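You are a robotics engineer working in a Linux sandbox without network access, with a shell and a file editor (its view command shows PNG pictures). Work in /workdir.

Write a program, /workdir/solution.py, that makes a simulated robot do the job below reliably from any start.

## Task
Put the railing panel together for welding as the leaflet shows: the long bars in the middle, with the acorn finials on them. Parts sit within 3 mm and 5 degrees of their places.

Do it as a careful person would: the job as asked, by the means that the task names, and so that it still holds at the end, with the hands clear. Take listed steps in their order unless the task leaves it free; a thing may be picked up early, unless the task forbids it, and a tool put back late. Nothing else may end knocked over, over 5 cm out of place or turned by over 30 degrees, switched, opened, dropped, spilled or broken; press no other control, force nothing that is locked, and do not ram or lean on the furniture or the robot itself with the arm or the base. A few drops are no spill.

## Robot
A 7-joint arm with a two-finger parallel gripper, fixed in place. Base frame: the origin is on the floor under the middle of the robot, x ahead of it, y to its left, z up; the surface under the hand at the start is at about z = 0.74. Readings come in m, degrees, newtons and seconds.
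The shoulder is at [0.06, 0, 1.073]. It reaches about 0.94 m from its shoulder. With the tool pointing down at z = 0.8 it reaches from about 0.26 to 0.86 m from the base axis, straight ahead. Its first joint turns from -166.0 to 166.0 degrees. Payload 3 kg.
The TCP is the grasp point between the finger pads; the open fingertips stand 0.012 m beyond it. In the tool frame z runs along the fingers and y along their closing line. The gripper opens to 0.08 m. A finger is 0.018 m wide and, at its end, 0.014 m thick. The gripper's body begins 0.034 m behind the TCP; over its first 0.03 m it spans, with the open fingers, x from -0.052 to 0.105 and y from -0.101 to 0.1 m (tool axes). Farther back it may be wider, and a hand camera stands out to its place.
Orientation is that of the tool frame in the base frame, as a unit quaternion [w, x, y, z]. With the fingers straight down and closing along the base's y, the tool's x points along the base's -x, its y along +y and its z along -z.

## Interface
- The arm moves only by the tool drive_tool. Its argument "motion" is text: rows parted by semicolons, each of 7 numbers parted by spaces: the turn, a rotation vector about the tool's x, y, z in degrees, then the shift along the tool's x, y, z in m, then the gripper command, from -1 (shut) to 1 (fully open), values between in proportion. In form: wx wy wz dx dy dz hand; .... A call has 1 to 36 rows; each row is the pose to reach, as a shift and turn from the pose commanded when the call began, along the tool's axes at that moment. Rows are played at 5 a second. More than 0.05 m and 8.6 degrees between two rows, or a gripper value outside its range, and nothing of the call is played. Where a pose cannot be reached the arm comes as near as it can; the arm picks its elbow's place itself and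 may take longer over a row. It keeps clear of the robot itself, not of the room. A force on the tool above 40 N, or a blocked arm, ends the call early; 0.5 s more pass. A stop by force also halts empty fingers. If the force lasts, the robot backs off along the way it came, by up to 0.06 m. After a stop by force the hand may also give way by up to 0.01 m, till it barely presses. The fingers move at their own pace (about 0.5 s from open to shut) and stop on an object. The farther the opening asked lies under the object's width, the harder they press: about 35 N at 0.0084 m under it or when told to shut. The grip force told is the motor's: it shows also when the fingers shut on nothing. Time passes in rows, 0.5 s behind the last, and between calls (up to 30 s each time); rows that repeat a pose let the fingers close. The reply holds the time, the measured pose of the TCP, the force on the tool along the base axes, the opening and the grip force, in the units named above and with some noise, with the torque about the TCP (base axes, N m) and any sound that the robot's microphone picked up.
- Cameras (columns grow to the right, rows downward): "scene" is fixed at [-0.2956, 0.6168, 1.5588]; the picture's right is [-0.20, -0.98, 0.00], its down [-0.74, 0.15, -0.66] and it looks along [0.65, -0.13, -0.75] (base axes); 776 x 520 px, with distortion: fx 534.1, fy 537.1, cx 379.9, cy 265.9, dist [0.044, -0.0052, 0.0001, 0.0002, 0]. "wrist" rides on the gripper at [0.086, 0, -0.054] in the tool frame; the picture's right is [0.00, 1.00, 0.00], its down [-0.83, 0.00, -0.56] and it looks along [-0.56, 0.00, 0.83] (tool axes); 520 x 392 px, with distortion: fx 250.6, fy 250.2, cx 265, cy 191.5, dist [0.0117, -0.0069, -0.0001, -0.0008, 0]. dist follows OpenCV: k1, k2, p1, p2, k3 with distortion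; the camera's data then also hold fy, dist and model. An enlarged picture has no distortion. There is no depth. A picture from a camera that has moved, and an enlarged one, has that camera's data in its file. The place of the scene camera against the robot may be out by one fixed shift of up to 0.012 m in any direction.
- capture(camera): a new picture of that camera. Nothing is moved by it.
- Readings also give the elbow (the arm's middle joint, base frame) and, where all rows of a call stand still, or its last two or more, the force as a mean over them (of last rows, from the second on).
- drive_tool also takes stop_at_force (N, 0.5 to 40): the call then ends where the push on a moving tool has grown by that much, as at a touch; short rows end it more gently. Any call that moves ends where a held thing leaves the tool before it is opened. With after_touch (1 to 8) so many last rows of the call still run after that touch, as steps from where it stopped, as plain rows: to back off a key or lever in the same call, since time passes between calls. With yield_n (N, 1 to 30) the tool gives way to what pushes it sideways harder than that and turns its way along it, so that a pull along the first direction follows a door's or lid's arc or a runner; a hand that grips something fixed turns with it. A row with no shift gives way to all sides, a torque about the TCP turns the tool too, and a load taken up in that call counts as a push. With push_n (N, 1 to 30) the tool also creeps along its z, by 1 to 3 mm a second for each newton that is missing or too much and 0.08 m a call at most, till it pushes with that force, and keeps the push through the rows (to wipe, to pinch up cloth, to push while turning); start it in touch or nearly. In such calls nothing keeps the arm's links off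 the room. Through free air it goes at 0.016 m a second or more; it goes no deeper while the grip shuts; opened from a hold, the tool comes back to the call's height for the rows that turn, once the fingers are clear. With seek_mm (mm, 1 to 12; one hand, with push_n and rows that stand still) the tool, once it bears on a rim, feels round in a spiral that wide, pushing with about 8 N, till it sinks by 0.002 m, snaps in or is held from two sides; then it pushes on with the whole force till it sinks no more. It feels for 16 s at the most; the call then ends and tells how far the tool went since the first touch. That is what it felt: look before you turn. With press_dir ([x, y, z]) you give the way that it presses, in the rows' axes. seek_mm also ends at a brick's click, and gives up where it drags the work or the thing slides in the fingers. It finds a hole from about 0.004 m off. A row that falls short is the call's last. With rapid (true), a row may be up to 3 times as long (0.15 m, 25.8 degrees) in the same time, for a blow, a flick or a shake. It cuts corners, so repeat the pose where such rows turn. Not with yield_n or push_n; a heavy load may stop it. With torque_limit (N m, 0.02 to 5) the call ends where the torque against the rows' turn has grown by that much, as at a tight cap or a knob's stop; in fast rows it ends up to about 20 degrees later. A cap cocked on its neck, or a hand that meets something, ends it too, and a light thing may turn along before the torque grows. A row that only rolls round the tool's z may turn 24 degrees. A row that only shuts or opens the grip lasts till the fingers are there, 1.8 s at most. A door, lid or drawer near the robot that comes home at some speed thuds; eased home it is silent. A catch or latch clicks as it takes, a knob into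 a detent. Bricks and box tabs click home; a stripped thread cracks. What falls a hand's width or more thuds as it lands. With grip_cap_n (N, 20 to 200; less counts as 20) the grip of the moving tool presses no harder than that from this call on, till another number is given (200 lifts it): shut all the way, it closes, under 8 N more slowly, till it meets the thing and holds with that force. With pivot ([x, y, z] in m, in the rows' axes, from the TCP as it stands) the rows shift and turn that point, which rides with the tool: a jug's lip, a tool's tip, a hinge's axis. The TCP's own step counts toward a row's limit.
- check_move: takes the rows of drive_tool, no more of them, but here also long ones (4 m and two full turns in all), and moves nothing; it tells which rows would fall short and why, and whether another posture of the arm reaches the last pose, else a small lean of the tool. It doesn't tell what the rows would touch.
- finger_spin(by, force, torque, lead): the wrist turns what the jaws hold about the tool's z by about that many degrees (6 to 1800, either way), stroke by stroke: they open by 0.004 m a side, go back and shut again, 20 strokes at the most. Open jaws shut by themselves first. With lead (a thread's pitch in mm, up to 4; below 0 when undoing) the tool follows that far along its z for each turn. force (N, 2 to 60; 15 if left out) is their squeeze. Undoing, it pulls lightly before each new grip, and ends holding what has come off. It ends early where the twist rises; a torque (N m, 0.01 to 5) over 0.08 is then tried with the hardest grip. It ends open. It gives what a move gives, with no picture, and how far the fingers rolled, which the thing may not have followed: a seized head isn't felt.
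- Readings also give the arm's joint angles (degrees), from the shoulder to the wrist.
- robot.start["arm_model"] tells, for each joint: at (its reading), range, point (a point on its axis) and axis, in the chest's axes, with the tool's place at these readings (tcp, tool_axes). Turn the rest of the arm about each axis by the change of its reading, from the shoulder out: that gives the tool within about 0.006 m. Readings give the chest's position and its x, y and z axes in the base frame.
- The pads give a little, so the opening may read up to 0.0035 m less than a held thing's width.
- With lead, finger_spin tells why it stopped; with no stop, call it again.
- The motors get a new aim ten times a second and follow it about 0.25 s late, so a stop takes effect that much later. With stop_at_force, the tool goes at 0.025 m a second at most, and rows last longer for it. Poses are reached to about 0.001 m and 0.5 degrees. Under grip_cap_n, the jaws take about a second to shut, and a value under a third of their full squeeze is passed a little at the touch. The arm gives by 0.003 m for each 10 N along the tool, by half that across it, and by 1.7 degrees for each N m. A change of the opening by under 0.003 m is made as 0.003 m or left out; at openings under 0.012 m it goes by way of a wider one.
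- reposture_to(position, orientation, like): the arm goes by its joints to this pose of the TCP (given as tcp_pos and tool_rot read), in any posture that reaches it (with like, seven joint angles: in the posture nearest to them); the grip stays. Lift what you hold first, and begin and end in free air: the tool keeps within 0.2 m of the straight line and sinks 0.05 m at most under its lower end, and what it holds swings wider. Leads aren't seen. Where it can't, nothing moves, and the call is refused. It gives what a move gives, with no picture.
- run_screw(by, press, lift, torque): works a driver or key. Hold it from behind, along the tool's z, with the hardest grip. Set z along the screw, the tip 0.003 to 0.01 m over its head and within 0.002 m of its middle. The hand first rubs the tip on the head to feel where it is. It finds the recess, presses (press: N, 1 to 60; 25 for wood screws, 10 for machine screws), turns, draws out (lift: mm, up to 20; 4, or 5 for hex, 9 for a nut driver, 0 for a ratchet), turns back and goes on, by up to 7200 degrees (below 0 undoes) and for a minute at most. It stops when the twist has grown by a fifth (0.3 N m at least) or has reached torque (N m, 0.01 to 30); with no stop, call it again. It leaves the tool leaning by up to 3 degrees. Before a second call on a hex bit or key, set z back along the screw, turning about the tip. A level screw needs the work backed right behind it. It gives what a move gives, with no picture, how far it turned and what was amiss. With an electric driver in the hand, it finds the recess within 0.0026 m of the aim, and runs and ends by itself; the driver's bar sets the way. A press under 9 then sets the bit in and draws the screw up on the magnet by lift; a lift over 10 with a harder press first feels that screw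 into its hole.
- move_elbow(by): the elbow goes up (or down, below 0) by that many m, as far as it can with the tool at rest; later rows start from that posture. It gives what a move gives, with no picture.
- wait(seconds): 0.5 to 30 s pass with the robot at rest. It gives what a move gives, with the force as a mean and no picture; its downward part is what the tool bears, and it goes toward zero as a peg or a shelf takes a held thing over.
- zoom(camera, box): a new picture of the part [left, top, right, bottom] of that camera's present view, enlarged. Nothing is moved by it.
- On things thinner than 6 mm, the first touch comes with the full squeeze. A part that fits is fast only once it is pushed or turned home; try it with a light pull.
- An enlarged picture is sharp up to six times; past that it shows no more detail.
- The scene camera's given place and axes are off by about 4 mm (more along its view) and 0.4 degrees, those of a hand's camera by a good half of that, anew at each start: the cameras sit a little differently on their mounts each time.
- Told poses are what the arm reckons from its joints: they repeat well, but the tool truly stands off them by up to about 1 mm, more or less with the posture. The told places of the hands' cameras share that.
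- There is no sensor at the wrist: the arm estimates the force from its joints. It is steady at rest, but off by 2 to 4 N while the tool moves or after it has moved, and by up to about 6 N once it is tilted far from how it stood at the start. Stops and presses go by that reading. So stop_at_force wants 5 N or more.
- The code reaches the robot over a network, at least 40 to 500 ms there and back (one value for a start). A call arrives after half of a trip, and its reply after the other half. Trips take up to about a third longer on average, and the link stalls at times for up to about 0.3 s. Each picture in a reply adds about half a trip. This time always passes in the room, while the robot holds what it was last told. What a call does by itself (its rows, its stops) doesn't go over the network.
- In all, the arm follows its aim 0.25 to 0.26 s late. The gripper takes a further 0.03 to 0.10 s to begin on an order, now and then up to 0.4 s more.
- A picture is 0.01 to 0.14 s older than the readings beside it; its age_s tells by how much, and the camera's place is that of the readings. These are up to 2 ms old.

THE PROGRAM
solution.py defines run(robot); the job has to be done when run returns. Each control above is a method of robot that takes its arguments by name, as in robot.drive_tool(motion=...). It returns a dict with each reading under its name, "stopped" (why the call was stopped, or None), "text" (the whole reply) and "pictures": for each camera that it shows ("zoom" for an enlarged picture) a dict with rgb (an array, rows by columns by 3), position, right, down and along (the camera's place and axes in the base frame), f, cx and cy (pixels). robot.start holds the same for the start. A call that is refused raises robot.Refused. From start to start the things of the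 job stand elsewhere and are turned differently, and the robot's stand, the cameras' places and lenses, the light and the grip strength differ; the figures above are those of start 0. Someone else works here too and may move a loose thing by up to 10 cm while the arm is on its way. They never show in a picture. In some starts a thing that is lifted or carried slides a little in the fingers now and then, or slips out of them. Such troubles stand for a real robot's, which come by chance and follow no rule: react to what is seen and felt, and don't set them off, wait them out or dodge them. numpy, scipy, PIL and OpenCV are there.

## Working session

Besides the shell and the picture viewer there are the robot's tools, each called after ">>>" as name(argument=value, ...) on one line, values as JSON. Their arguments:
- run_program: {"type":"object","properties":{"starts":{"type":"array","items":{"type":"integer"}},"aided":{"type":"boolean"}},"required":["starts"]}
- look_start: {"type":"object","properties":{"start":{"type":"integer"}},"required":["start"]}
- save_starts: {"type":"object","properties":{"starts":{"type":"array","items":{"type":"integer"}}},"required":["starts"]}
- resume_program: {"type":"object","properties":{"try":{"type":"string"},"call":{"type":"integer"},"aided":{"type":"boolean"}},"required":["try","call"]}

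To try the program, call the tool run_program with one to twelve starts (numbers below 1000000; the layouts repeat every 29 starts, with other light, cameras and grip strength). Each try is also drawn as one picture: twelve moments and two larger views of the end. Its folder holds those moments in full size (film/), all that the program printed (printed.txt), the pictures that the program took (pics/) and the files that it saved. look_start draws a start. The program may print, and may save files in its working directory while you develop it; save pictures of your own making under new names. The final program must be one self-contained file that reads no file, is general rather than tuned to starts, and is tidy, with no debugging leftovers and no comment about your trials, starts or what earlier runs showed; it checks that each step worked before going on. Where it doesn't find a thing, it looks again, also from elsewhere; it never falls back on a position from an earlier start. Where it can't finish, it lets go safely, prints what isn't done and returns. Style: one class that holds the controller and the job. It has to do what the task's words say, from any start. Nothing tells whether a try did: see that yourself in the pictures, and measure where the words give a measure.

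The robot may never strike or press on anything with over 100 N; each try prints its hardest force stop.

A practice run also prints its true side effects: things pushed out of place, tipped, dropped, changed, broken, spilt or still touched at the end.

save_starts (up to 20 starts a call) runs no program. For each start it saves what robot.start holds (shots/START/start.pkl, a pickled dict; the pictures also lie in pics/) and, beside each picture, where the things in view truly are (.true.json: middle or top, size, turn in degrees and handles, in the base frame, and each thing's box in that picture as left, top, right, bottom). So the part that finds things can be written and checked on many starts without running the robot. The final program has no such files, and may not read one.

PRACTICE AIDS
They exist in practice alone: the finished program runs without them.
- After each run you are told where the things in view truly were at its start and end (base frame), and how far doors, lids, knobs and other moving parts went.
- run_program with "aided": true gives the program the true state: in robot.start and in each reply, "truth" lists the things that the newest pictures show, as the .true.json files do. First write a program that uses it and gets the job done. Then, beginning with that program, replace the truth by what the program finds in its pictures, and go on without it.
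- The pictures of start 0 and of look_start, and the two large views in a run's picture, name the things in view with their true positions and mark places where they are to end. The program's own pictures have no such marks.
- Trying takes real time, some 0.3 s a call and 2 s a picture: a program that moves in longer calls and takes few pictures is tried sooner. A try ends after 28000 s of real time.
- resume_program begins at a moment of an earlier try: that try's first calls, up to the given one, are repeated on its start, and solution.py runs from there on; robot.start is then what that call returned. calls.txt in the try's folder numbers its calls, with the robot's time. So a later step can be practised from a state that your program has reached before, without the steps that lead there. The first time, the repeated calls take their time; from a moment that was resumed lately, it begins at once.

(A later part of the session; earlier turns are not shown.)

View /workdir/runs/036_start209/film/09_662s.png

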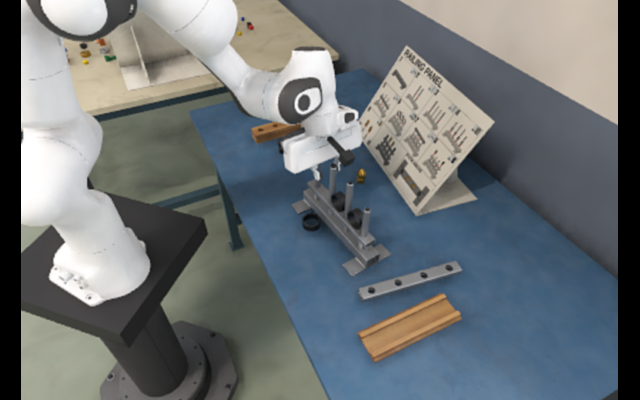

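```bash
cd /workdir; ls; wc -l src/*; cat src/main.py
```

```text
cache
cal.pkl
dv.py
e1.py
e2.py
e3.py
e4.py
e5.py
e6.py
e7.py
ed.py
final_a.py
fix.pkl
lib0.py
lint.py
logs.py
mc1.txt
mc2.txt
mc3.txt
mc4.txt
meas.py
mk.sh
mkfinal.sh
mont.py
o1.txt
o2.txt
old.py
ov.py
pics
r1.txt
r2.txt
replay.py
runs
shots
show.py
sm.sh
solution.py
src
src_v1
src_v10
src_v2
src_v3
src_v4
src_v5
src_v6
src_v7
src_v8
src_v9
start0
t1.py
t10.py
t11.py
t12.py
t13.py
t14.py
t15.py
t16.py
t17.py
t18.py
t19.py
t2.py
t20.py
t21.py
t22.py
t23.py
t24.py
t25.py
t26.py
t27.py
t28.py
t29.py
t3.py
t30.py
t31.py
t32.py
t33.py
t34.py
t35.py
t36.py
t4.py
t40.py
t41.py
t42.py
t43.py
t44.py
t45.py
t46.py
t47.py
t48.py
t49.py
t5.py
t50.py
t51.py
t52.py
t6.py
t60.py
t61.py
t62.py
t63.py
t64.py
t65.py
t66.py
t67.py
t68.py
t69.py
t7.py
t70.py
t71.py
t72.py
t73.py
t74.py
t75.py
t76.py
t77.py
t8.py
t80.py
t81.py
t82.py
t83.py
t84.py
t85.py
t86.py
t87.py
t88.py
t9.py
tidy1.py
tr.sh
trk.py
v
vt.py
world0.pkl
world1.pkl
world10.pkl
world13.pkl
world3.pkl
world6.pkl
world7.pkl
world9.pkl
wrap.py
    53 src/body.py
     3 src/cam14.py
   354 src/detect.py
    29 src/drops.py
    53 src/exp1.py
    51 src/exp1b.py
    21 src/exp2.py
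    41 src/exp3.py
    26 src/exp4.py
    16 src/exp5.py
    21 src/exp6.py
    14 src/exp7.py
    16 src/exp8.py
    30 src/exp9.py
   119 src/geo.py
   755 src/main.py
   346 src/plan.py
    22 src/rec.py
     4 src/run.py
   155 src/shapes.py
    61 src/tail.py
   261 src/vision.py
  2451 total


# The robot at work

class Setback(Exception):
    """A step did not work, and the table has to be looked over before the next attempt."""


class PanelBuilder:
    """Drives the arm and builds the railing panel."""

    TABLE_HEIGHT = 0.74
    TOLERATED_SHIFT, TOLERATED_TURN = 0.003, 5.0
    SMALL_PARTS = ("sleeve", "ring", "ball finial", "acorn finial")
    # Where successive attempts at a place aim: mm along and across the panel.
    AIMS = ((0, 0), (0, 0), (0, 1.2), (0, -1.2), (1.2, 0), (-1.2, 0))

    def __init__(self, robot):
        self.robot = robot
        self.read(robot.start)
        self.aim, self.opening = (self.p, self.axes), 0.08
        camera = robot.start["pictures"]["wrist"]
        self.lens = Record(eye=(camera["position"] - self.p) @ self.axes,
                           axes=self.axes.T @ np.column_stack([camera[name] for name in ("right", "down", "along")]),
                           f=camera["f"], centre=np.array([camera["cx"], camera["cy"]]),
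                           size=np.array(camera["rgb"].shape[1::-1]))
        self.mount, self.floor = np.zeros(6), self.TABLE_HEIGHT
        self.table = self.base = self.load = None
        self.fixtures, self.loose, self.placed, self.unchecked = [], [], [], []
        self.surveys = self.setbacks = 0
        self.mishap = self.p

    # Moving

    def read(self, reply):
        w, x, y, z = reply["tool_rot"]
        self.p, self.axes = np.array(reply["tcp_pos"]), Rotation.from_quat([x, y, z, w]).as_matrix()
        self.width, self.elbow, self.joints = reply["width"], np.array(reply["elbow"]), reply["joint angles"]

    def play(self, poses, step=0.04, **options):
        """Goes through poses in steps of at most the given length; false if a force ended that early."""
        rows, (p, axes) = [], self.aim
        for next_p, next_axes in poses:
            rotation = turn_vector(axes.T @ next_axes)
            count = int(max(np.linalg.norm(next_p - p) / step, turn_between(axes, next_axes) / 8.2)) + 1
            rows += [(p + (next_p - p) * t, axes @ turn(rotation * t)) for t in np.arange(1, count + 1) / count]
            p, axes = next_p, next_axes
        while rows:
            p, axes = self.aim
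            count = 1
            while count < min(len(rows), 36) and turn_between(axes, rows[count][1]) < 165:
                count += 1
            batch, rows = rows[:count], rows[count:]
            hand = self.opening / 0.04 - 1
            numbers = [[*np.degrees(turn_vector(axes.T @ a)), *((q - p) @ axes), hand] for q, a in batch]
            motion = "; ".join(" ".join(f"{n:.5f}" for n in row) for row in numbers)
            reply = self.robot.drive_tool(motion=motion, **options)
            self.read(reply)
            astray = np.linalg.norm(self.p - batch[-1][0]) > 0.012 or turn_between(self.axes, batch[-1][1]) > 4
            self.aim = (self.p, self.axes) if reply["stopped"] or astray else batch[-1]
            if self.load and (self.width < 0.008 or "left the tool" in str(reply["stopped"])):
                kind, self.load, self.mishap = self.load.kind, None, self.p
                raise Setback(f"the {kind} slipped out of the fingers")
            if reply["stopped"] or astray:
                return False
        return True

    def go(self, *poses, step=0.04):
        """Goes through poses in free air and comes to rest at the last, where the readings true the reckoned aim."""
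        poses = [(within_reach(p, axes, LONGEST_STRETCH + 0.001), axes) for p, axes in poses]
        if not self.play([*poses, poses[-1]], step):
            raise Setback("the arm was stopped on its way")
        p, axes = self.aim
        self.aim = (p + 0.25 * (self.p - p), turn(0.25 * turn_vector(self.axes @ axes.T)) @ axes)

    def feel(self, p, axes, force):
        """Creeps straight down to a pose from over it; false if it met something before."""
        if self.play([(np.append(p[:2], self.aim[0][2] - 0.001), axes), (p, axes)], 0.005, stop_at_force=force):
            return True
        self.aim = (np.append(p[:2], self.p[2]), axes)
        return False

    def rise(self, height):
        self.go((self.aim[0] + height * UP, self.aim[1]), step=0.012)

    def set_opening(self, opening):
        self.opening = min(opening, 0.08)
        self.play([self.aim])

    def safe_height(self, p, axes, points):
        """The least height at which the arm, and what it holds, pass well over everything at a place."""
        margin, widest = 0.02, max(self.width, self.opening)
        fingers = finger_boxes(-2 * margin, widest + 2 * margin, margin) + [[0, 0, 0], [0, 0, 0.012]]
        frames = [(p, axes, np.vstack([fingers, grown(PALM, margin)]))]
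        if self.load:
            half = self.load.shape.half
            frames.append((p + axes @ self.load.p, axes @ self.load.axes, grown(np.array([[-half, half]]), margin)))
        over_table = self.floor + 0.035 - min(lowest(*frame) for frame in frames)
        return p[2] + max(over_table, -headroom(frames + arm_frames(p, axes, margin), points))

    def fly(self, p, axes):
        """Rises, swings round the robot over all that is in the way, and ends at a pose or safely above it."""
        ends = [self.aim, (p, axes)]
        places = np.array([[bearing(q), radius_of(q)] for q, _ in ends])
        attitudes = np.array([attitude(a) for _, a in ends])
        attitudes[:, 0] = places[:, 0] + 225 + wrap(attitudes[:, 0] - places[:, 0] - 225)
        if abs(attitudes[1, 0] - attitudes[0, 0]) > 40:
            attitudes = np.array([attitudes[0], attitudes[0] * [1, 0, 0], attitudes[1] * [1, 0, 0], attitudes[1]])
        turned = np.append(0, np.cumsum(np.linalg.norm(np.diff(attitudes, axis=0), axis=1) + 1e-3))
        length = np.hypot(np.radians(places[1, 0] - places[0, 0]) * places[:, 1].max(), places[1, 1] - places[0, 1])
        points, route, needs = tops(self.obstacles()), [], []
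        for t in np.linspace(0, 1, int(max(length / 0.03, turned[-1] / 7.5)) + 2):
            lean = pointing(*(np.interp(t * turned[-1], turned, column) for column in attitudes.T))
            q = polar(*(places[0] + t * (places[1] - places[0])), self.aim[0][2] + t * (p[2] - self.aim[0][2]))
            if 0 < t < 1:
                q = within_reach(np.append(q[:2], min(self.aim[0][2], p[2])) if self.load else q, lean)
            route.append((q, lean))
            needs.append(max(self.safe_height(q, lean, points), q[2]))
        needs = ndimage.maximum_filter1d(needs, 3)
        heights = np.minimum(np.maximum.accumulate(needs), np.maximum.accumulate(needs[::-1])[::-1])
        self.go(*[(np.append(q[:2], z), lean) for (q, lean), z in zip(route[:1] + route, [heights[0], *heights])])
        if self.elbow[2] < posture(self.p, self.axes).elbow[2] - 0.02:
            self.read(self.robot.move_elbow(by=0.2))

    def travel(self, p, axes):
        """Flies over a pose whose way down is known to be free, and sinks to it."""
        self.fly(p, axes)
        if self.p[2] > p[2] + 0.003:
            self.go((p, axes), step=0.025)

    def withdraw(self):
        """Goes to a place high over the table."""
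        self.fly(polar(bearing(self.p), 0.54, self.floor + 0.34), pointing(bearing(self.p) + 225))

    def unwind(self):
        """Brings the first and third joints back to their middle once they have drifted far against each other."""
        if abs(self.joints[2]) > 55:
            self.withdraw()
            x, y, z, w = Rotation.from_matrix(self.axes).as_quat()
            like = [bearing(self.p), self.joints[1] * np.cos(np.radians(self.joints[2])), 0.0, *self.joints[3:]]
            with contextlib.suppress(self.robot.Refused):
                self.read(self.robot.reposture_to(position=self.p.tolist(), orientation=[w, x, y, z], like=like))
                self.aim = (self.p, self.axes)

    # What is known

    def seat(self, place):
        """The part as it sits at a place in the panel."""
        return thing(place.kind, self.base.p + self.base.axes @ place.centre, self.base.axes @ place.axes)

    def panel(self):
        return [self.base, *map(self.seat, self.placed)] if self.base else []

    def obstacles(self, without=None):
        return self.fixtures + self.panel() + [part for part in self.loose if part is not without]

    def held(self):
        """A list of the held part, where it is now; empty if there is none."""
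        return [moved(self.load, self.p + self.axes @ self.load.p, self.axes @ self.load.axes)] if self.load else []

    def open_places(self):
        """The places that are still to be filled, in the leaflet's order."""
        return [place for place in SLOTS if not any(place is other for other in self.placed)]

    def mark(self, place, done):
        """Notes that a place has been filled and is yet to be checked, or that it is open again."""
        self.placed, self.unchecked = ([other for other in places if other is not place] + [place] * done
                                       for places in (self.placed, self.unchecked))

    def missing(self, kind):
        """How many parts of a kind are neither in the panel, nor in the hand, nor known to lie about."""
        known = self.placed + self.loose + self.held()
        return sum(place.kind == kind for place in SLOTS) - sum(body.kind == kind for body in known)

    def missing_bars(self):
        return [kind for kind in ("long bar", "short bar") if self.missing(kind) > 0]

    # Seeing

    def look(self, target=None, radius=0.0):
        """A wrist picture: the whole view, or enlarged to a radius around a target."""
        size = self.lens.size
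        centre, half = size / 2, size / 2
        if target is not None:
            pixel, depth = project(self.lens, (target - self.p) @ self.axes)
            half = half * np.clip(radius * self.lens.f / depth / half[1], 1 / 6, 1)
            centre = np.clip(pixel, half, size - half)
        reply = self.robot.zoom(camera="wrist", box=[int(round(n)) for n in (*(centre - half), *(centre + half))])
        return wrist_view(reply["pictures"]["zoom"], self.mount, self.p, self.axes, self.width, self.held())

    def sweep(self):
        """Pictures of the whole table from above, taken from other places each time."""
        radius, offset = ((0.58, 0), (0.66, 11), (0.6, -6), (0.7, 5))[self.surveys % 4]
        self.surveys += 1
        first, views = bearing(self.base.p if self.base else self.p) + offset, []
        for way, rows in ((-1, slice(0, 50)), (1, slice(60, 170))):
            for angle in first + 22 * way * np.arange(way > 0, 6):
                if abs(angle) > 120:
                    break
                self.unwind()
                self.fly(polar(angle, radius, self.floor + 0.33), pointing(angle + 270, 22))
                views.append(self.look())
                if (blueness(views[-1])[rows] > white_of(views) + 0.25).mean() < 0.2:
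                    break
        return views

    def examine(self, p, radius=0.07, across=None):
        """Two enlarged pictures of a place from above; from the two sides of a block, if one is given."""
        heading = bearing(p) + 270
        if across:
            heading = bearing(p) + 245 + wrap(heading_of(across.axes[:, 1]) - bearing(p) - 245, 180)
        axes, views = pointing(heading, 22), []
        for ahead, aside in ((0.01, 0.03), (-0.13, -0.03)):
            q = p + ahead * level(heading) + aside * (-1) ** self.surveys * level(heading + 90)
            q = polar(bearing(q), max(radius_of(q), 0.36), max(self.floor + 0.22, p[2] + 0.14))
            self.fly(within_reach(q, axes), axes)
            views.append(self.look(p, radius))
        return views

    def find_base(self, views):
        """Finds the table, the leaflet and the base."""
        self.table = find_table(views, self.floor)
        self.fixtures = find_leaflet(views, self.table) + [body for body in self.fixtures if body.shape.tone == "wood"]
        if self.base and self.refit_base(best_views(views, self.base.p)):
            return
        found = find_block("base", views, self.table, self.fixtures)
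        if not found:
            raise Setback("the base is not to be seen")
        self.base = found[0]

    def refit_base(self, views, search=True):
        """Measures the base again where it was, and searches near there if need be; false if it is not found."""
        start = moved(self.base, np.append(self.base.p[:2], self.floor))
        covers = self.panel()[1:]
        base, share = fit(start, views, covers, [(d, 0.001) for d in FLAT] + [(UP, 0.0007)], [(UP, 0.12)], 0.005)
        if share < 0.6 and search:
            base, share = best_of([(base, share + 0.05), settle(start, views, covers, 0.008)])[0]
        if share > 0.5:
            self.base = base
        return share > 0.5

    def calibrate(self):
        """Finds how the wrist camera sits on its mount from pictures of the base in several attitudes."""
        views, middle = [], self.base.p + BASE_TOP * UP
        for heading, pitch in ((270, 30), (330, 0), (255, 0), (180, 0), (105, 0), (105, 30)):
            self.fly(middle + 0.21 * UP, pointing(bearing(middle) + heading, pitch))
            views.append(self.look(middle, 0.12))
        mount, base, share = calibrate(moved(self.base, np.append(self.base.p[:2], self.floor)), views)
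        if share < 0.55:
            raise Setback("the base does not look the same from all sides")
        self.mount, self.base, self.floor = mount, base, base.p[2]

    def find_bars(self, rack):
        """Notes the bars that stand in a rack."""
< truncated lines 419-646 >
...f.look()]
            if not self.measure_load(views) or abs(self.held()[0].axes[2, 0]) > 0.25:
                raise Setback("the rail hangs askew in the fingers")
            seat = self.locate(place, views)
        elif np.linalg.norm((release.p - self.p)[:2]) > 0.1:
            self.fly(within_reach(self.beside_panel(release.p + lift, 0.09), release.axes), release.axes)
        if place.kind != "rail" and not in_sight:
            behind = release.p + lift - 0.032 * level(heading)
            keep_pitch = pitch > 15 and posture(behind, release.axes).stretch < 0.71
            self.fly(behind, pointing(heading, pitch if keep_pitch else 15))
            seat = self.locate(place, [self.look(), self.look(mouth - 0.02 * UP, 0.04)])
        for _ in range(4):
            self.travel(release.p + lift, release.axes)
            views = [self.look()] if place.kind == "rail" else [self.look(), self.look(mouth, 0.04)]
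            if not self.measure_load(views):
                raise Setback(f"the {place.kind} sits askew in the fingers")
            if in_sight:
                seat = self.locate(place, views)
            release = self.way_in(place, seat, lined_up=True)
            if np.linalg.norm(release.p + lift - self.p) < 0.008 and turn_between(self.axes, release.axes) < 4:
                return release
        raise Setback(f"the {place.kind} does not hold still in the fingers")

    def insert(self, place):
        """Lowers the held part into its place as far as the hand has room, and lets it go."""
        for aim in self.AIMS:
            release = self.line_up(place)
            p, axes = release.p + self.base.axes @ [*aim, 0] / 1000, release.axes
            self.go((p + UP * (place.entry + 0.006), axes))
            mouth = self.load.p - axes[2] * (np.abs(place.axes[2]) @ self.load.shape.half)
            miss = (self.p - self.aim[0] + (self.axes - self.aim[1]) @ mouth) * [1, 1, 0]
            self.feel(p - miss + UP * (release.rise or -0.002), axes, 9)
            if place.kind == "rail":
                self.measure_load([self.look()])
            cocked = place.kind == "rail" and abs(self.held()[0].axes[2, 0]) >= 0.03
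            if self.p[2] < p[2] + release.rise + 0.005 and not cocked:
                self.mark(place, done=True)
                self.let_go()
                return
            self.rise(0.01)
        raise Setback(f"the {place.kind} does not go in")

    def let_go(self):
        """Eases the fingers so that they guide the part as it sinks, then opens them and draws them off."""
        self.load, width = None, self.width
        self.set_opening(width + 0.0013)
        self.set_opening(width + GAPE)
        away = UP if abs(self.axes[2, 1]) < 0.3 else -self.axes[:, 2]
        self.go((self.aim[0] + 0.03 * away, self.aim[1]), step=0.012)

    def set_down(self, goal):
        """Puts the held part down on a free spot of the table; false if the hand can't hold it that way."""
        if not (release := self.way_down(goal)):
            return False
        self.travel(release.p + 0.05 * UP, release.axes)
        view = self.look()
        measured = self.measure_load([view])
        things = [q for q in strange_places([view], self.table, self.obstacles() + self.held(), outlined)
                  if distance(goal.body, q) < 0.04]
        if not things:
            if not (release := self.way_down(goal, lined_up=True)):
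                return False
            self.travel(release.p + (0.02 if measured else 0.05) * UP, release.axes)
            self.feel(release.p + UP * (release.rise - 0.0005), release.axes, 7)
            if not measured or self.p[2] < release.p[2] + release.rise + 0.006:
                self.let_go()
                self.loose.append(goal.body)
                return True
        self.fixtures += [thing("unknown", q) for q in things or [goal.body.p]]
        raise Setback(f"the spot for the {self.load.kind} is taken")

    def resting_places(self, part, rests=None, fall=0.003):
        """Goals for each way a part can rest, on a few free spots where it can be taken again; the best first."""
        points, goals = tops(self.obstacles(without=part)), []
        spots = [polar(bearing(self.base.p) + a, r, 0) for a in range(-80, 81, 4) for r in np.arange(0.44, 0.7, 0.03)]
        for rest in rests or steady_rests(part.kind, self.floor):
            drop = max(fall, 0.018 * (part.kind == "sleeve" and stands(rest)))
            for heading in (90, 270, 135, 45, 225, 315, 0, 180)[:1 if stands(rest) else 8]:
                bodies = [moved(rest, rest.p + spot, swung(bearing(spot) + heading) @ rest.axes) for spot in spots]
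                rated = [(body, ease - 0.1 * np.linalg.norm(body.p - part.p)) for body in bodies
                         for room, ease in [comfort(body, points, self.base, self.table)] if room > 0.045]
                for rank in range(4):
                    for best, _ in best_of(rated):
                        goals.append((rank, Record(body=best, fall=drop, care=1000, lift=0.05)))
                        rated = [pair for pair in rated if np.linalg.norm(pair[0].p - best.p) > 0.1]
        return [goal for _, goal in sorted(goals, key=lambda pair: pair[0])]

    def put_aside(self):
        """Empties the hand on a free spot of the table: with the part at rest if that can be, else as it hangs.

        Until it has been seen again, the part only counts as something to keep away from."""
        for part in self.held():
            hanging = moved(part, UP * (self.floor - (part.shape.skin @ part.axes[2]).min()))
            if not any(map(self.set_down, self.resting_places(part) + self.resting_places(part, [hanging], 0.03))):
                raise Setback(f"there is no spot to put the {part.kind} down")
            self.fixtures.append(self.loose.pop())

    def push_clear(self, part):
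        """Slides a part that can't be gripped to where it lies more freely; false if there is no way to."""
        if not (push := plan_push(part, self.obstacles(without=part), self.base, self.table)):
            return False
        self.opening = push.opening
        self.travel(push.p + 0.06 * UP, push.axes)
        if self.feel(push.p - push.dip * UP, push.axes, 9) or self.p[2] < push.p[2]:
            self.set_opening(push.squeeze)
            self.play([(np.append(p[:2], self.aim[0][2]), axes) for p, axes in push.path], 0.005, stop_at_force=14)
            self.set_opening(push.opening)
            self.go((self.aim[0] - push.run_up / 2 * unit(push.shift), self.aim[1]))
        self.rise(0.05)
        self.set_opening(0.06)
        self.survey()
        return True

    def carry(self, part, goals):
        """Moves a part to the first of some goals that the hand can bring it to; false if there is none."""
        for goal in goals:
            if move := plan_move([part], goal, self.obstacles(), self.floor)[1]:
                self.pick(move)
                if not self.set_down(goal):
                    raise Setback(f"the {part.kind} has turned in the fingers")
                return True
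        return False

    def restage(self, part, good_for=lambda body: True):
        """Moves a part to a spot that serves the purpose better; false if there is no way to.

        A rail that stands on its edge is let go so far atilt that it falls flat."""
        points = tops(neighbours(part.p, self.obstacles(without=part), 0.4))
        if not any(plan_pick(part, grip, points, self.floor, 60)[1] for grip in HOLDS[part.kind]):
            return False
        if part.kind != "rail" or abs(part.axes[2, 2]) > 0.5:
            return self.carry(part, (goal for goal in self.resting_places(part) if good_for(goal.body)))
        goals = self.resting_places(part, [rolled(standing("rail", self.floor), 55)], 0.015)
        goals.sort(key=lambda goal: plan_move([part], goal, self.obstacles(), self.floor)[0])
        if carried := self.carry(part, goals[:1]):
            self.survey()
        return carried

    def bring_closer(self, part, place):
        """Moves a part to a spot from which it can go to a place, or else on to such a spot; false if it can't."""
        others = self.obstacles(without=part)

        def direct(body):
            return self.plan_for([body], place, others)[1]

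        if self.restage(part, direct):
            return True
        goals = self.resting_places(part, steady_rests(part.kind, self.floor)[:1])
        handy = [goal for goal in goals[:8] if direct(goal.body)]
        return self.restage(part, lambda body: any(plan_move([body], goal, others, self.floor)[1] for goal in handy))

    def plan_for(self, parts, place, bodies):
        """The best move of one of the parts to a place, with some of the allowed slide kept in hand; and its cost."""
        goal = Record(body=self.seat(place), fall=max(place.fall - 0.004, 0), care=place.care, lift=place.entry + 0.02)
        return plan_move(parts, goal, bodies, self.floor)

    def make_room(self):
        """Before the bars go up, moves the parts that they would keep the hand from."""
        for part in [part for part in self.loose if "bar" not in part.kind and distance(self.base, part.p) < 0.16]:
            step = max(k for k, place in enumerate(SLOTS) if place.kind == part.kind)
            later = [*self.fixtures, self.base, *map(self.seat, SLOTS[:step])]
            nearer = moved(part, part.p + 0.008 * level(heading_of(self.base.p - part.p)))
            if not self.plan_for([nearer], SLOTS[step], later)[1]:
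                self.restage(part, lambda body: self.plan_for([body], SLOTS[step], later)[1])

    def prepare(self, place):
        """The move that brings a part to a place; a part that lies badly, or one in its way, is moved first."""
        lost = place.kind in self.SMALL_PARTS and not any(part.kind == place.kind for part in self.loose)
        if lost and self.setbacks in (2, 5):
            self.search_ledges(place.kind)
        room = thing("room", self.base.p, self.base.axes, OVER_BASE)
        for part in [part for part in self.loose if distance(room, tops([part])).min() < 0]:
            if any(part is other for other in self.loose) and not self.restage(part):
                self.push_clear(part)
        for _ in range(6):
            parts = sorted((part for part in self.loose if part.kind == place.kind), key=lambda part: radius_of(part.p))
            if not parts:
                raise Setback(f"no {place.kind} is to be seen")
            if move := self.plan_for(parts, place, self.obstacles())[1]:
                return move
            if not any(self.bring_closer(part, place) for part in parts):
                in_the_way = [other for part in parts
                              for other in neighbours(part.p, self.loose, 0.06) if other.kind != place.kind]
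                if not any(map(self.restage, in_the_way)) and not any(map(self.push_clear, parts)):
                    break
        raise Setback(f"the hand cannot get at the {place.kind}")

    def install(self, place):
        """Brings a part to its place."""
        self.unwind()
        if not self.placed:
            self.make_room()
        self.pick(self.prepare(place))
        self.insert(place)

    def set_in_again(self, place, part):
        """Lifts a part that sits off its place and sets it in anew; false if the hand can't get at it."""
        self.mark(place, done=False)
        if move := self.plan_for([part], place, self.obstacles())[1]:
            self.pick(move)
            self.insert(place)
        self.mark(place, done=True)
        return bool(move)

    def plumb(self, place, rail):
        """Slides the top rail, which holds the bars however they lean, to its place; false if the hand has no room.

        It goes a little farther and comes back, since the bars have play in it."""
        goal, points = Record(body=rail, fall=0, care=0, lift=0.05), tops(self.obstacles())
        pose = cheapest([(grip.cost, grip) for grip in OUTER_HOLDS],
                        lambda grip, limit: plan_release(goal, grip, points, self.floor, limit), 60)[1]
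        if not pose:
            return False
        self.opening = 2 * rail.shape.half[1] + GAPE
        self.travel(pose.p + 0.04 * UP, pose.axes)
        if not self.feel(pose.p, pose.axes, 9):
            raise Setback("the hand met something on its way to the top rail")
        self.set_opening(0.0)
        seat, lift = self.seat(place), 0.0015 * UP
        change = seat.axes @ rail.axes.T
        p = np.append((seat.p + change @ (pose.p - rail.p))[:2], pose.p[2])
        beyond = p + 0.0008 * unit((seat.p - rail.p) * [1, 1, 0])
        path = [(q, change @ pose.axes) for q in (beyond + lift, beyond + lift, p + lift, p)]
        self.play([(pose.p + lift, pose.axes), *path], 0.002, stop_at_force=12)
        self.let_go()
        return True

    def true_up(self, place):
        """Checks that a part sits at its place, and corrects it if it sits a little off."""
        correct = self.plumb if place is TOP_RAIL else self.set_in_again
        for tries_left in (2, 1, 0):
            misfit, part = self.misfit(place)
            if misfit == np.inf:
                self.mark(place, done=False)
                raise Setback(f"the {place.kind} is not seen at its place")
            if misfit < place.leeway or not (tries_left and self.setbacks < 4 and correct(place, part)):
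                break
        if misfit > 1:
            print(f"Not right: the {place.kind} sits off its place.")
        self.unchecked.pop()

    def clear_hand(self):
        """Gets the hand away from where a step failed, and empties it."""
        if not self.load:
            self.set_opening(self.opening or max(self.width + TIGHT_GAPE, 0.03))
        self.rise(0.03)
        self.put_aside()

    def attempt(self, *steps):
        """Takes steps in turn; false if one of them met a setback, was refused, or could not use its pictures."""
        try:
            for step in steps:
                step()
        except (Setback, self.robot.Refused, ValueError, IndexError, cv2.error) as setback:
            print(f"Setback: {setback}.")
            self.setbacks += 1
            return False
        return True

    def assemble(self):
        while self.unchecked or self.open_places():
            if not self.unchecked:
                self.install(self.open_places()[0])
            self.true_up(self.unchecked[-1])
            self.setbacks = 0

    def build(self):
        """Does the job, starting over with a fresh look after each setback, and leaves the hand empty and clear."""
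        done = self.attempt(self.survey, self.assemble)
        while not done and self.setbacks < 8:
            done = self.attempt(self.clear_hand, self.survey, self.assemble)
        any(self.attempt(self.clear_hand, self.withdraw) for _ in range(3))
        if places := self.open_places():
            print("Not done:", ", ".join(place.kind for place in places))
```

```bash
cd /workdir; cat src/plan.py; cat ed.py mk.sh mkfinal.sh exp9.py
```

```text
# The panel as the leaflet shows it

def slot(kind, x, foot, guides=(), fall=0.0, care=400, leeway=1.0):
    """A place in the panel: along the base, and the height of the part's underside.

    With it go the bars that guide the part, how far it may slide down them by itself, the cost of that a metre,
    and the share of the tolerance by which the part is left to sit off."""
    axes = ON_EDGE if kind == "ring" else np.eye(3)
    centre = np.array([x, 0, foot + np.abs(axes[2]) @ SHAPES[kind].half])
    return Record(kind=kind, centre=centre, axes=axes, guides=guides, fall=fall, care=care, leeway=leeway,
                  entry=max((BAR_TOPS[k] for k in guides), default=BASE_TOP) - foot)


BASE_TOP, BAR_FOOT = 0.036, 0.008
BARS = ["short bar", "long bar", "long bar", "short bar"]
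BAR_TOPS = [BAR_FOOT + 2 * SHAPES[kind].half[2] for kind in BARS]
OVER_BASE = plain_shape([box([-0.13, -0.018, BASE_TOP], [0.13, 0.018, 0.25])])
TOP_RAIL = slot("rail", 0, 0.124, range(4), 0.022, leeway=0.5)
SLOTS = [*(slot(BARS[k], HOLES[k], BAR_FOOT) for k in (1, 2, 0, 3)),
         *(slot("sleeve", HOLES[k], BASE_TOP, [k], 0.066, 150) for k in (1, 2, 0, 3)),
         slot("rail", 0, 0.061, range(4), 0.076, 250),
         *(slot("ring", HOLES[k] + PITCH / 2, 0.076, [k, k + 1], 0.018, leeway=0.8) for k in (1, 0, 2)),
         TOP_RAIL,
         *(slot("ball finial", HOLES[k], BAR_TOPS[k] - 0.015, [k]) for k in (0, 3)),
         *(slot("acorn finial", HOLES[k], BAR_TOPS[k] - 0.015, [k]) for k in (1, 2))]


# Planning holds and moves

def hold(p, axes, width, cost):
    """A way to hold a part: the tool's pose in the part's axes."""
    return Record(p=np.array(p, float), axes=axes, width=width, cost=cost)


def leaning_holds(heights, width, leans, backs, cost=0.0):
    """Holds across a part's axis: at (height, cost) pairs, with leans of the tool, and by distances short of it."""
    return [hold(UP * z - back * pointing(0, lean)[:, 2], pointing(0, lean), width,
                 cost + extra + abs(lean) / 15 + back / 0.005)
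            for (z, extra), lean, back in itertools.product(heights, leans, backs)]


def face_hold(height, width, cost, along=0.0, lean=0):
    """A hold by the faces of a part that stands on its edge, at a height over its middle."""
    return hold([along, height, 0], ON_EDGE.T @ pointing(0, lean), width, cost)


def least_height(axes, opening):
    """How far over the table the TCP must stay for the hand to clear it."""
    tcp = np.zeros(3)
    return max(0.0025 - lowest(tcp, axes, finger_boxes(opening, opening)), 0.003 - lowest(tcp, axes, PALM))


def lying_holds(kind, station, width):
    """Low, leaning holds for a round part on its side: across it at a station on its axis, or by its ends."""
    rest, holds = lying(kind, 0), []
    for heading, at, span in ((0, station, width), (180, station, width), (90, 0, 2 * rest.shape.half[2])):
        for pitch in (0, 25, -25, 40, 50, 55):
            axes = pointing(heading, pitch)
            over_axis = least_height(axes, span) + 0.0005 - rest.p[2]
            p = at * rest.axes[:, 2] * [1, 1, 0] + over_axis * (UP - level(heading) / 3)
            holds.append(hold(p @ rest.axes, rest.axes.T @ axes, span, 8 + abs(pitch) / 20))
    return holds


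def bar_holds(height):
    return leaning_holds([(height, 0)], 0.016, LEANS[:-1], (0, 0.013)) + leaning_holds([(0, 0)], 0.016, [90], [0.007])


def finial_holds(kind, high, low):
    return leaning_holds([(high, 0), (low, 0.1)], 0.024, LEANS, (0, 0.003, 0.007)) + lying_holds(kind, low, 0.024)


LEANS = (0, 15, -15, 30, -30, 45, -45, -60, 90)
HOLDS = {
    "long bar": bar_holds(0.076),
    "short bar": bar_holds(0.062),
    "ball finial": finial_holds("ball finial", -0.0055, -0.012),
    "acorn finial": finial_holds("acorn finial", -0.0065, -0.013),
    "sleeve": [*leaning_holds([(0.004, 0)], 0.025, (*LEANS, 54), (0, 0.003, 0.007)),
               *lying_holds("sleeve", 0, 0.025),
               *leaning_holds([(0.0, 3)], 0.025, [40], [0.01]),
               *leaning_holds([(-0.006, 4)], 0.025, [35], [0.015])],
    "rail": [*(hold([x, 0, z], pointing(0, lean), 0.03, abs(lean) / 10 + abs(x) / 0.01 + extra)
               for x, lean in [*itertools.product((0, -0.033, 0.033), (0, 15, -15)), (0, 30), (0, -30)]
               for z, extra in ((0.0072, 0), (0.01, 2.5))),
             *(face_hold(0.017, 0.015, abs(lean) / 10 + abs(x) / 0.01, x, lean)
               for x in (0, -0.033, 0.033) for lean in (0, 20, -20))],
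    "ring": [*(face_hold(height, 0.02, cost + 50 * abs(x), x)
               for height, cost in ((0.021, 0), (0.0265, 4), (0.03, 7)) for x in (0, -0.013, 0.013)),
             hold([-0.003, 0, 0.013], pointing(0, 57), 0.048, 5),
             *leaning_holds([(0, 0)], 0.048, (0, 30, 45, 60, 90, -60, -45, -30), [0.008], 1)],
}
# Holds for the top rail once it is seated, outside of the long bars.
OUTER_HOLDS = [hold([x, 0, 0.0072], pointing(0, lean), 0.03, abs(lean) / 10 + abs(x) / 0.03)
               for x in (-0.066, 0.066, -0.099, 0.099) for lean in (0, 15, -15, 30, -30)]
# Degrees about the vertical and about the tool's x that the closing fingers make good, with their costs.
SKEWS = ((0, 0, 0), (0, 7, 5), (0, -7, 5), (18, 0, 6.5), (-18, 0, 6.5), (0, 13, 7.5), (0, -13, 7.5))
# Margins that the hand keeps from other things, with their costs.
MARGINS = ((0.012, 0.0), (0.006, 1.0), (0.003, 2.5), (0.0015, 4.0))
# How much wider than a part the fingers open for it, as a rule and in a tight spot.
GAPE, TIGHT_GAPE = 0.016, 0.007


def alike(body):
    """All the attitudes in which a part is the same as in its own."""
    step = {"rail": 180, "ring": 5}.get(body.kind, 15)
    ends = [np.eye(3)] if "finial" in body.kind else [np.eye(3), np.diag([1.0, -1.0, -1.0])]
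    return [body.axes @ swung(a) @ end for a in range(0, 360, step) for end in ends]


def strain(p, axes):
    """How awkward a tool pose is for the arm; infinite if it is out of reach."""
    if axes[2, 2] > -0.45 or abs(axes[2, 1]) > 0.62:
        return np.inf
    arm, tilt = posture(p, axes), angle_between(axes[:, 2], -UP)
    spin = max(abs(arm.spin), abs(wrap(attitude(axes)[0] - bearing(p) - 225)))
    if not (0.27 < arm.stretch < LONGEST_STRETCH and spin < 156 and 5 < arm.bend < 135 and arm.twist < 100
            and radius_of(arm.wrist) > 0.19):
        return np.inf
    unsteady = arm.bend < 14 and arm.stretch < 0.7
    return (max(arm.stretch - 0.69, 0) / 0.015 + max(arm.stretch - 0.709, 0) / 0.003 + max(spin - 110, 0) / 60
            + max(30 - arm.bend, 0) / 10 + 10 * unsteady + arm.twist / 90 + tilt / 25 + (tilt / 35) ** 2
            + 10 * abs(axes[2, 1]))


def rise_needed(p, axes, openings, margin, points, floor):
    """How far the hand and arm must rise from a pose to keep a margin from the points and to clear the table."""
    fingers, palm = finger_boxes(*openings, margin), grown(PALM, margin)
    frames = [(p, axes, np.vstack([fingers, palm])), *arm_frames(p, axes, margin + 0.004)]
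    return max(-headroom(frames, points), floor + least_height(axes, openings[1]) - p[2])


def clear_of(part, p, axes, opening, margin=0.002):
    """Whether the hand can go straight up from a part without touching it."""
    return headroom([(p, axes, np.vstack([finger_boxes(opening, opening), grown(PALM, margin)]))], tops([part])) >= 0


def cheapest(options, judge, limit):
    """The best of (cost, option) pairs below a limit, where judging one gives (further cost, result)."""
    best = (limit, None)
    for cost, option in sorted(options, key=lambda pair: pair[0]):
        if cost >= best[0]:
            break
        extra, result = judge(option, best[0] - cost)
        if cost + extra < best[0]:
            best = (cost + extra, result)
    return best if best[1] else (np.inf, None)


def jammed(part, p, yaw, points):
    """Whether a long part would meet something if the closing fingers swung it about a point."""
    if not yaw or not is_long(part):
        return False
    spin, walls = swung(yaw), np.minimum(points, [np.inf, np.inf, part.p[2]])
    return distance(moved(part, p + spin @ (part.p - p), spin @ part.axes), walls).min(initial=1) < 0


def plan_pick(part, grip, points, floor, limit):
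    """The best tool pose and opening with which to take a part with a hold."""
    upright = part.shape.solids[0].round and abs(part.axes[2, 2]) > 0.9
    skews = [(yaw, swung(yaw), turn([np.radians(roll), 0, 0]), cost)
             for yaw, roll, cost in SKEWS[:1 if upright else None]]
    poses = [(cost, part.p + axes @ grip.p, spin @ axes @ grip.axes @ roll, yaw)
             for axes in alike(part) if abs((axes @ grip.axes)[2, 1]) < 0.15
             for yaw, spin, roll, cost in skews if cost < limit]

    def judge(option, _):
        p, axes, yaw = option
        for gape, (margin, cost) in zip((GAPE, GAPE, GAPE, TIGHT_GAPE), MARGINS):
            opening = grip.width + gape
            if rise_needed(p, axes, (opening, opening), margin, points, floor) <= 0:
                if clear_of(part, p, axes, opening):
                    return cost * GAPE / gape + 20 * jammed(part, p, yaw, points), (p, axes, opening)
                break
        return np.inf, None

    return cheapest([(cost + strain(p, axes), (p, axes, yaw)) for cost, p, axes, yaw in poses], judge, limit)


def plan_release(goal, grip, points, floor, limit, now=None, inertia=0.0):
    """The best tool pose at which a held part is at its goal, with the height at which to let go.

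    With the part in the hand, `now` are the tool's axes and `inertia` is the cost of each degree of turn from them."""
    poses = [(goal.body.p + axes @ grip.p, axes @ grip.axes) for axes in alike(goal.body)]
    openings = (grip.width, grip.width + GAPE)

    def judge(pose, _):
        best = (np.inf, None)
        if posture(pose[0] + goal.lift * UP, pose[1]).stretch > LONGEST_STRETCH:
            return best
        for margin, cost in reversed(MARGINS):
            rise = max(rise_needed(*pose, openings, margin, points, floor), 0)
            if rise > goal.fall + 1e-6:
                break
            if cost + rise * goal.care < best[0]:
                best = (cost + rise * goal.care, Record(p=pose[0], axes=pose[1], margin=margin, rise=rise))
        free = best[1] and clear_of(goal.body, *pose, openings[1], 0.002 if now is None else -0.005)
        return best if free else (np.inf, None)

    return cheapest([(strain(p, axes) + (0 if now is None else inertia * turn_between(now, axes)), (p, axes))
                     for p, axes in poses if abs(axes[2, 1]) < 0.07 or goal.body.kind == "rail"], judge, limit)


def plan_move(parts, goal, bodies, floor):
    """The best way to take one of some like parts, from among all the bodies, and bring it to a goal; with its cost."""
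    def around(p, without):
        return tops([body for body in neighbours(p, bodies, 0.4) if body is not without])

    near_goal = around(goal.body.p, parts[0] if len(parts) == 1 else None)
    near_parts = [around(part.p, part) for part in parts]

    def judge(grip, limit):
        release_cost, release = plan_release(goal, grip, near_goal, floor, limit)
        best = (np.inf, None)
        for part, points in zip(parts, near_parts) if release else ():
            cost, pick = plan_pick(part, grip, points, floor, min(limit, best[0]) - release_cost)
            if pick:
                best = (cost + release_cost, Record(part=part, grip=grip, pick=pick, release=release))
        return best

    return cheapest([(grip.cost, grip) for grip in HOLDS[parts[0].kind]], judge, 60)


# Planning pushes for parts that the hand can't take where they lie

def is_long(body):
    return body.shape.half.max() > 0.05


def centre_line(body):
    return body.p + np.outer(np.linspace(-1, 1, 7), long_axis(body) * body.shape.half.max())


def comfort(body, points, base, table):
    """The least free room around a part on the table, and how well it lies there for the hand."""
    line = centre_line(body)
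    rooms = np.minimum(np.linalg.norm(points[:, :2] - line[:, None, :2], axis=2).min(axis=1), table_inset(table, line))
    out_of_the_way = max(abs(radius_of(body.p) - 0.57) - 0.15, 0)
    ease = np.minimum(rooms, 0.09).mean() + 0.5 * min(distance(base, body.p), 0.2) - out_of_the_way
    if is_long(body):
        ease -= 2 * max(radius_of(body.p) - 0.1 * abs(long_axis(body) @ level(bearing(body.p))) - 0.73, 0)
    return rooms.min(), ease


def slid(part, p, axes, shift, yaw):
    """A pose that goes along with a part which is shifted and turned about its middle."""
    spin = swung(yaw)
    return part.p + shift + spin @ (p - part.p), spin @ axes


def slides(part, others, base, table):
    """Shifts and turns of a part, each with the free shares of it that make the part lie better, and their gains."""
    points, along = tops(neighbours(part.p, others, 0.5)), heading_of(long_axis(part))
    present, walls = comfort(part, points, base, table)[1], points * [1, 1, 0] + part.p[2] * UP
    least_inset = min(table_inset(table, centre_line(part)).min() - 0.006, 0.03)
    least_gap = min(distance(part, walls).min() - 0.002, 0.003)
    ways = [level(along + way) for way in np.arange(0, 360, 22.5)]
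    turning = itertools.product([np.zeros(3), *(0.1 * way for way in ways[::2])], (50, -50) if is_long(part) else ())
    for shift, yaw in [*((0.2 * way, 0) for way in ways), *turning]:
        gains = {0.0: 0.005}
        for t in np.linspace(0.1, 1, 10):
            body = moved(part, *slid(part, part.p, part.axes, t * shift, t * yaw))
            off_table = table_inset(table, centre_line(body)).min() < least_inset
            if off_table or clashes(body, others) or distance(body, walls).min() < least_gap:
                break
            effort = t * (0.15 * np.linalg.norm(shift) + abs(yaw) / 2000)
            gain = comfort(body, points, base, table)[1] - present - effort
            if gain > max(gains.values()):
                gains[t] = gain
        if len(gains) > 1:
            yield shift, yaw, list(gains.items())[1:]


def touch(p, axes, opening, squeeze=None, run_up=0.0, dip=0.0, worth=0.0):
    """A way to take hold for a push: the pose and opening to come down with, and what follows there."""
    squeeze = opening if squeeze is None else squeeze
    return Record(p=p, axes=axes, opening=opening, squeeze=squeeze, run_up=run_up, dip=dip, worth=worth)


def fingertips(axes, opening):
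    """The corners of the fingertips, from the TCP."""
    return finger_boxes(opening, opening)[::len(FINGER), CORNERS, range(3)].reshape(-1, 3) @ axes.T


def shoves(part, own, way, base, floor):
    """Ways to set the fingertips behind a part, to push it along a heading."""
    ahead = level(way)
    slant = abs(ahead @ long_axis(part))
    if is_long(part) and 0.2 < slant < 0.95:
        return
    broadside = is_long(part) and slant < 0.5
    rear = part.p + ahead * ((own - part.p) @ ahead).min()
    headings = np.append(way + np.arange(0, 360, 90), heading_of(base.axes[:, 1]) + np.array([0, 180]))
    for heading, pitch in itertools.product(headings, (0, 15, -15, 26, -26, 33, -33, 42, 52)):
        axes, opening = pointing(heading, pitch), 0.05 * (broadside and abs(ahead @ level(heading)) > 0.99)
        tips = fingertips(axes, opening)
        p = rear - ahead * ((tips @ ahead).max() + 0.008)
        yield touch(np.append(p[:2], floor + 0.003 - tips[:, 2].min()), axes, opening, run_up=0.008)


def hooks(part):
    """Ways to dip the corners of the fingertips into two holes of a rail that lies flat, to draw it over the table."""
    if part.kind != "rail" or abs(part.axes[2, 2]) < 0.99:
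        return
    opening = PITCH - FINGER[0, 1, 1]
    for station, about, pitch in itertools.product((0, -PITCH, PITCH), (90, 270), (20, 26, 31, 36)):
        for axes in (pointing(heading_of(long_axis(part)) + about, way * pitch) for way in (1, -1)):
            tips = fingertips(axes, opening)
            corner = tips[tips[:, 2] < tips[:, 2].min() + 1e-6].mean(axis=0)
            yield touch(part.p + station * long_axis(part) + 0.011 * UP - corner, axes, opening, dip=0.007)


def drags(part, own):
    """Ways to take a long part between the fingertips, anywhere along it, to draw it over the table."""
    along = long_axis(part)
    if not is_long(part) or abs(along[2]) > 0.3:
        return
    opening = np.ptp(own @ level(heading_of(along) + 90)) + TIGHT_GAPE
    stations = np.linspace(-0.9, 0.9, 7)
    for station, about, pitch, depth in itertools.product(stations, (0, 180), (0, 25, -25), (0.004, 0.001)):
        axes = pointing(heading_of(along) + about, pitch)
        p = part.p + along * station * part.shape.half.max() - UP * (depth + lowest(np.zeros(3), axes, FINGER))
        yield touch(p, axes, opening, squeeze=0.0, worth=0.01 + depth - 0.005 * abs(station))


def plan_push(part, others, base, table):
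    """The best way to slide a part over the table to where it lies better."""
    points, own, pushes = tops(neighbours(part.p, others, 0.5)), tops([part]), []
    grasps = [*drags(part, own), *hooks(part)]
    for shift, yaw, gains in slides(part, others, base, table):
        for start in [*grasps, *(() if yaw else shoves(part, own, heading_of(shift), base, table.z))]:
            worst = strain(start.p, start.axes)
            for t, gain in gains if worst < np.inf else ():
                push = Record(**vars(start), shift=t * shift + start.run_up * unit(shift), yaw=t * yaw)
                worst = max(worst, strain(*slid(part, push.p, push.axes, push.shift, push.yaw)))
                pushes.append((worst - 200 * (gain + push.worth), push))

    def judge(push, _):
        push.path = [slid(part, push.p, push.axes, t * push.shift, t * push.yaw) for t in np.linspace(0.125, 1, 8)]
        stations = [((push.p, push.axes), np.vstack([points, own])), *((pose, points) for pose in push.path)]
        free = all(rise_needed(*pose, (push.opening,) * 2, 0.002, near, table.z) <= 0 for pose, near in stations)
        return (0, push) if free else (np.inf, None)

    return cheapest(pushes, judge, 40)[1]
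import re
def path(f): return '/workdir/src/'+f+('' if f.endswith('.py') else '.py')
def sub(f,a,b,n=1):
    s=open(path(f)).read(); assert s.count(a)>=1,(f,a); open(path(f),'w').write(s.replace(a,b) if n==0 else s.replace(a,b,n))
def swap(f,name,new,indent=None):
    """replace a def or method by new text"""
    s=open(path(f)).read()
    indent='    ' if '\n    def '+name+'(' in s and '\ndef '+name+'(' not in s else ''
    a=s.index('\n'+indent+'def '+name+'(')+1
    m=re.search(r'\n\n'+(indent+r'(def |# )' if indent else r'\n\S'),s[a:])
    b=a+m.start()+1 if m else len(s)
    if not new: b+=1 if indent else 2
    open(path(f),'w').write(s[:a]+new.lstrip('\n')+s[b:])
#!/bin/bash
cd /workdir/src; cat geo.py shapes.py body.py vision.py detect.py plan.py main.py rec.py $@ tail.py > ../solution.py; cd ..; python -c "exec(open('solution.py').read())"
#!/bin/bash
cd /workdir/src; cat geo.py shapes.py body.py vision.py detect.py plan.py main.py run.py > ../solution.py; cd ..; python -c "exec(open('solution.py').read())"; python lint.py solution.pycat: exp9.py: No such file or directory
```

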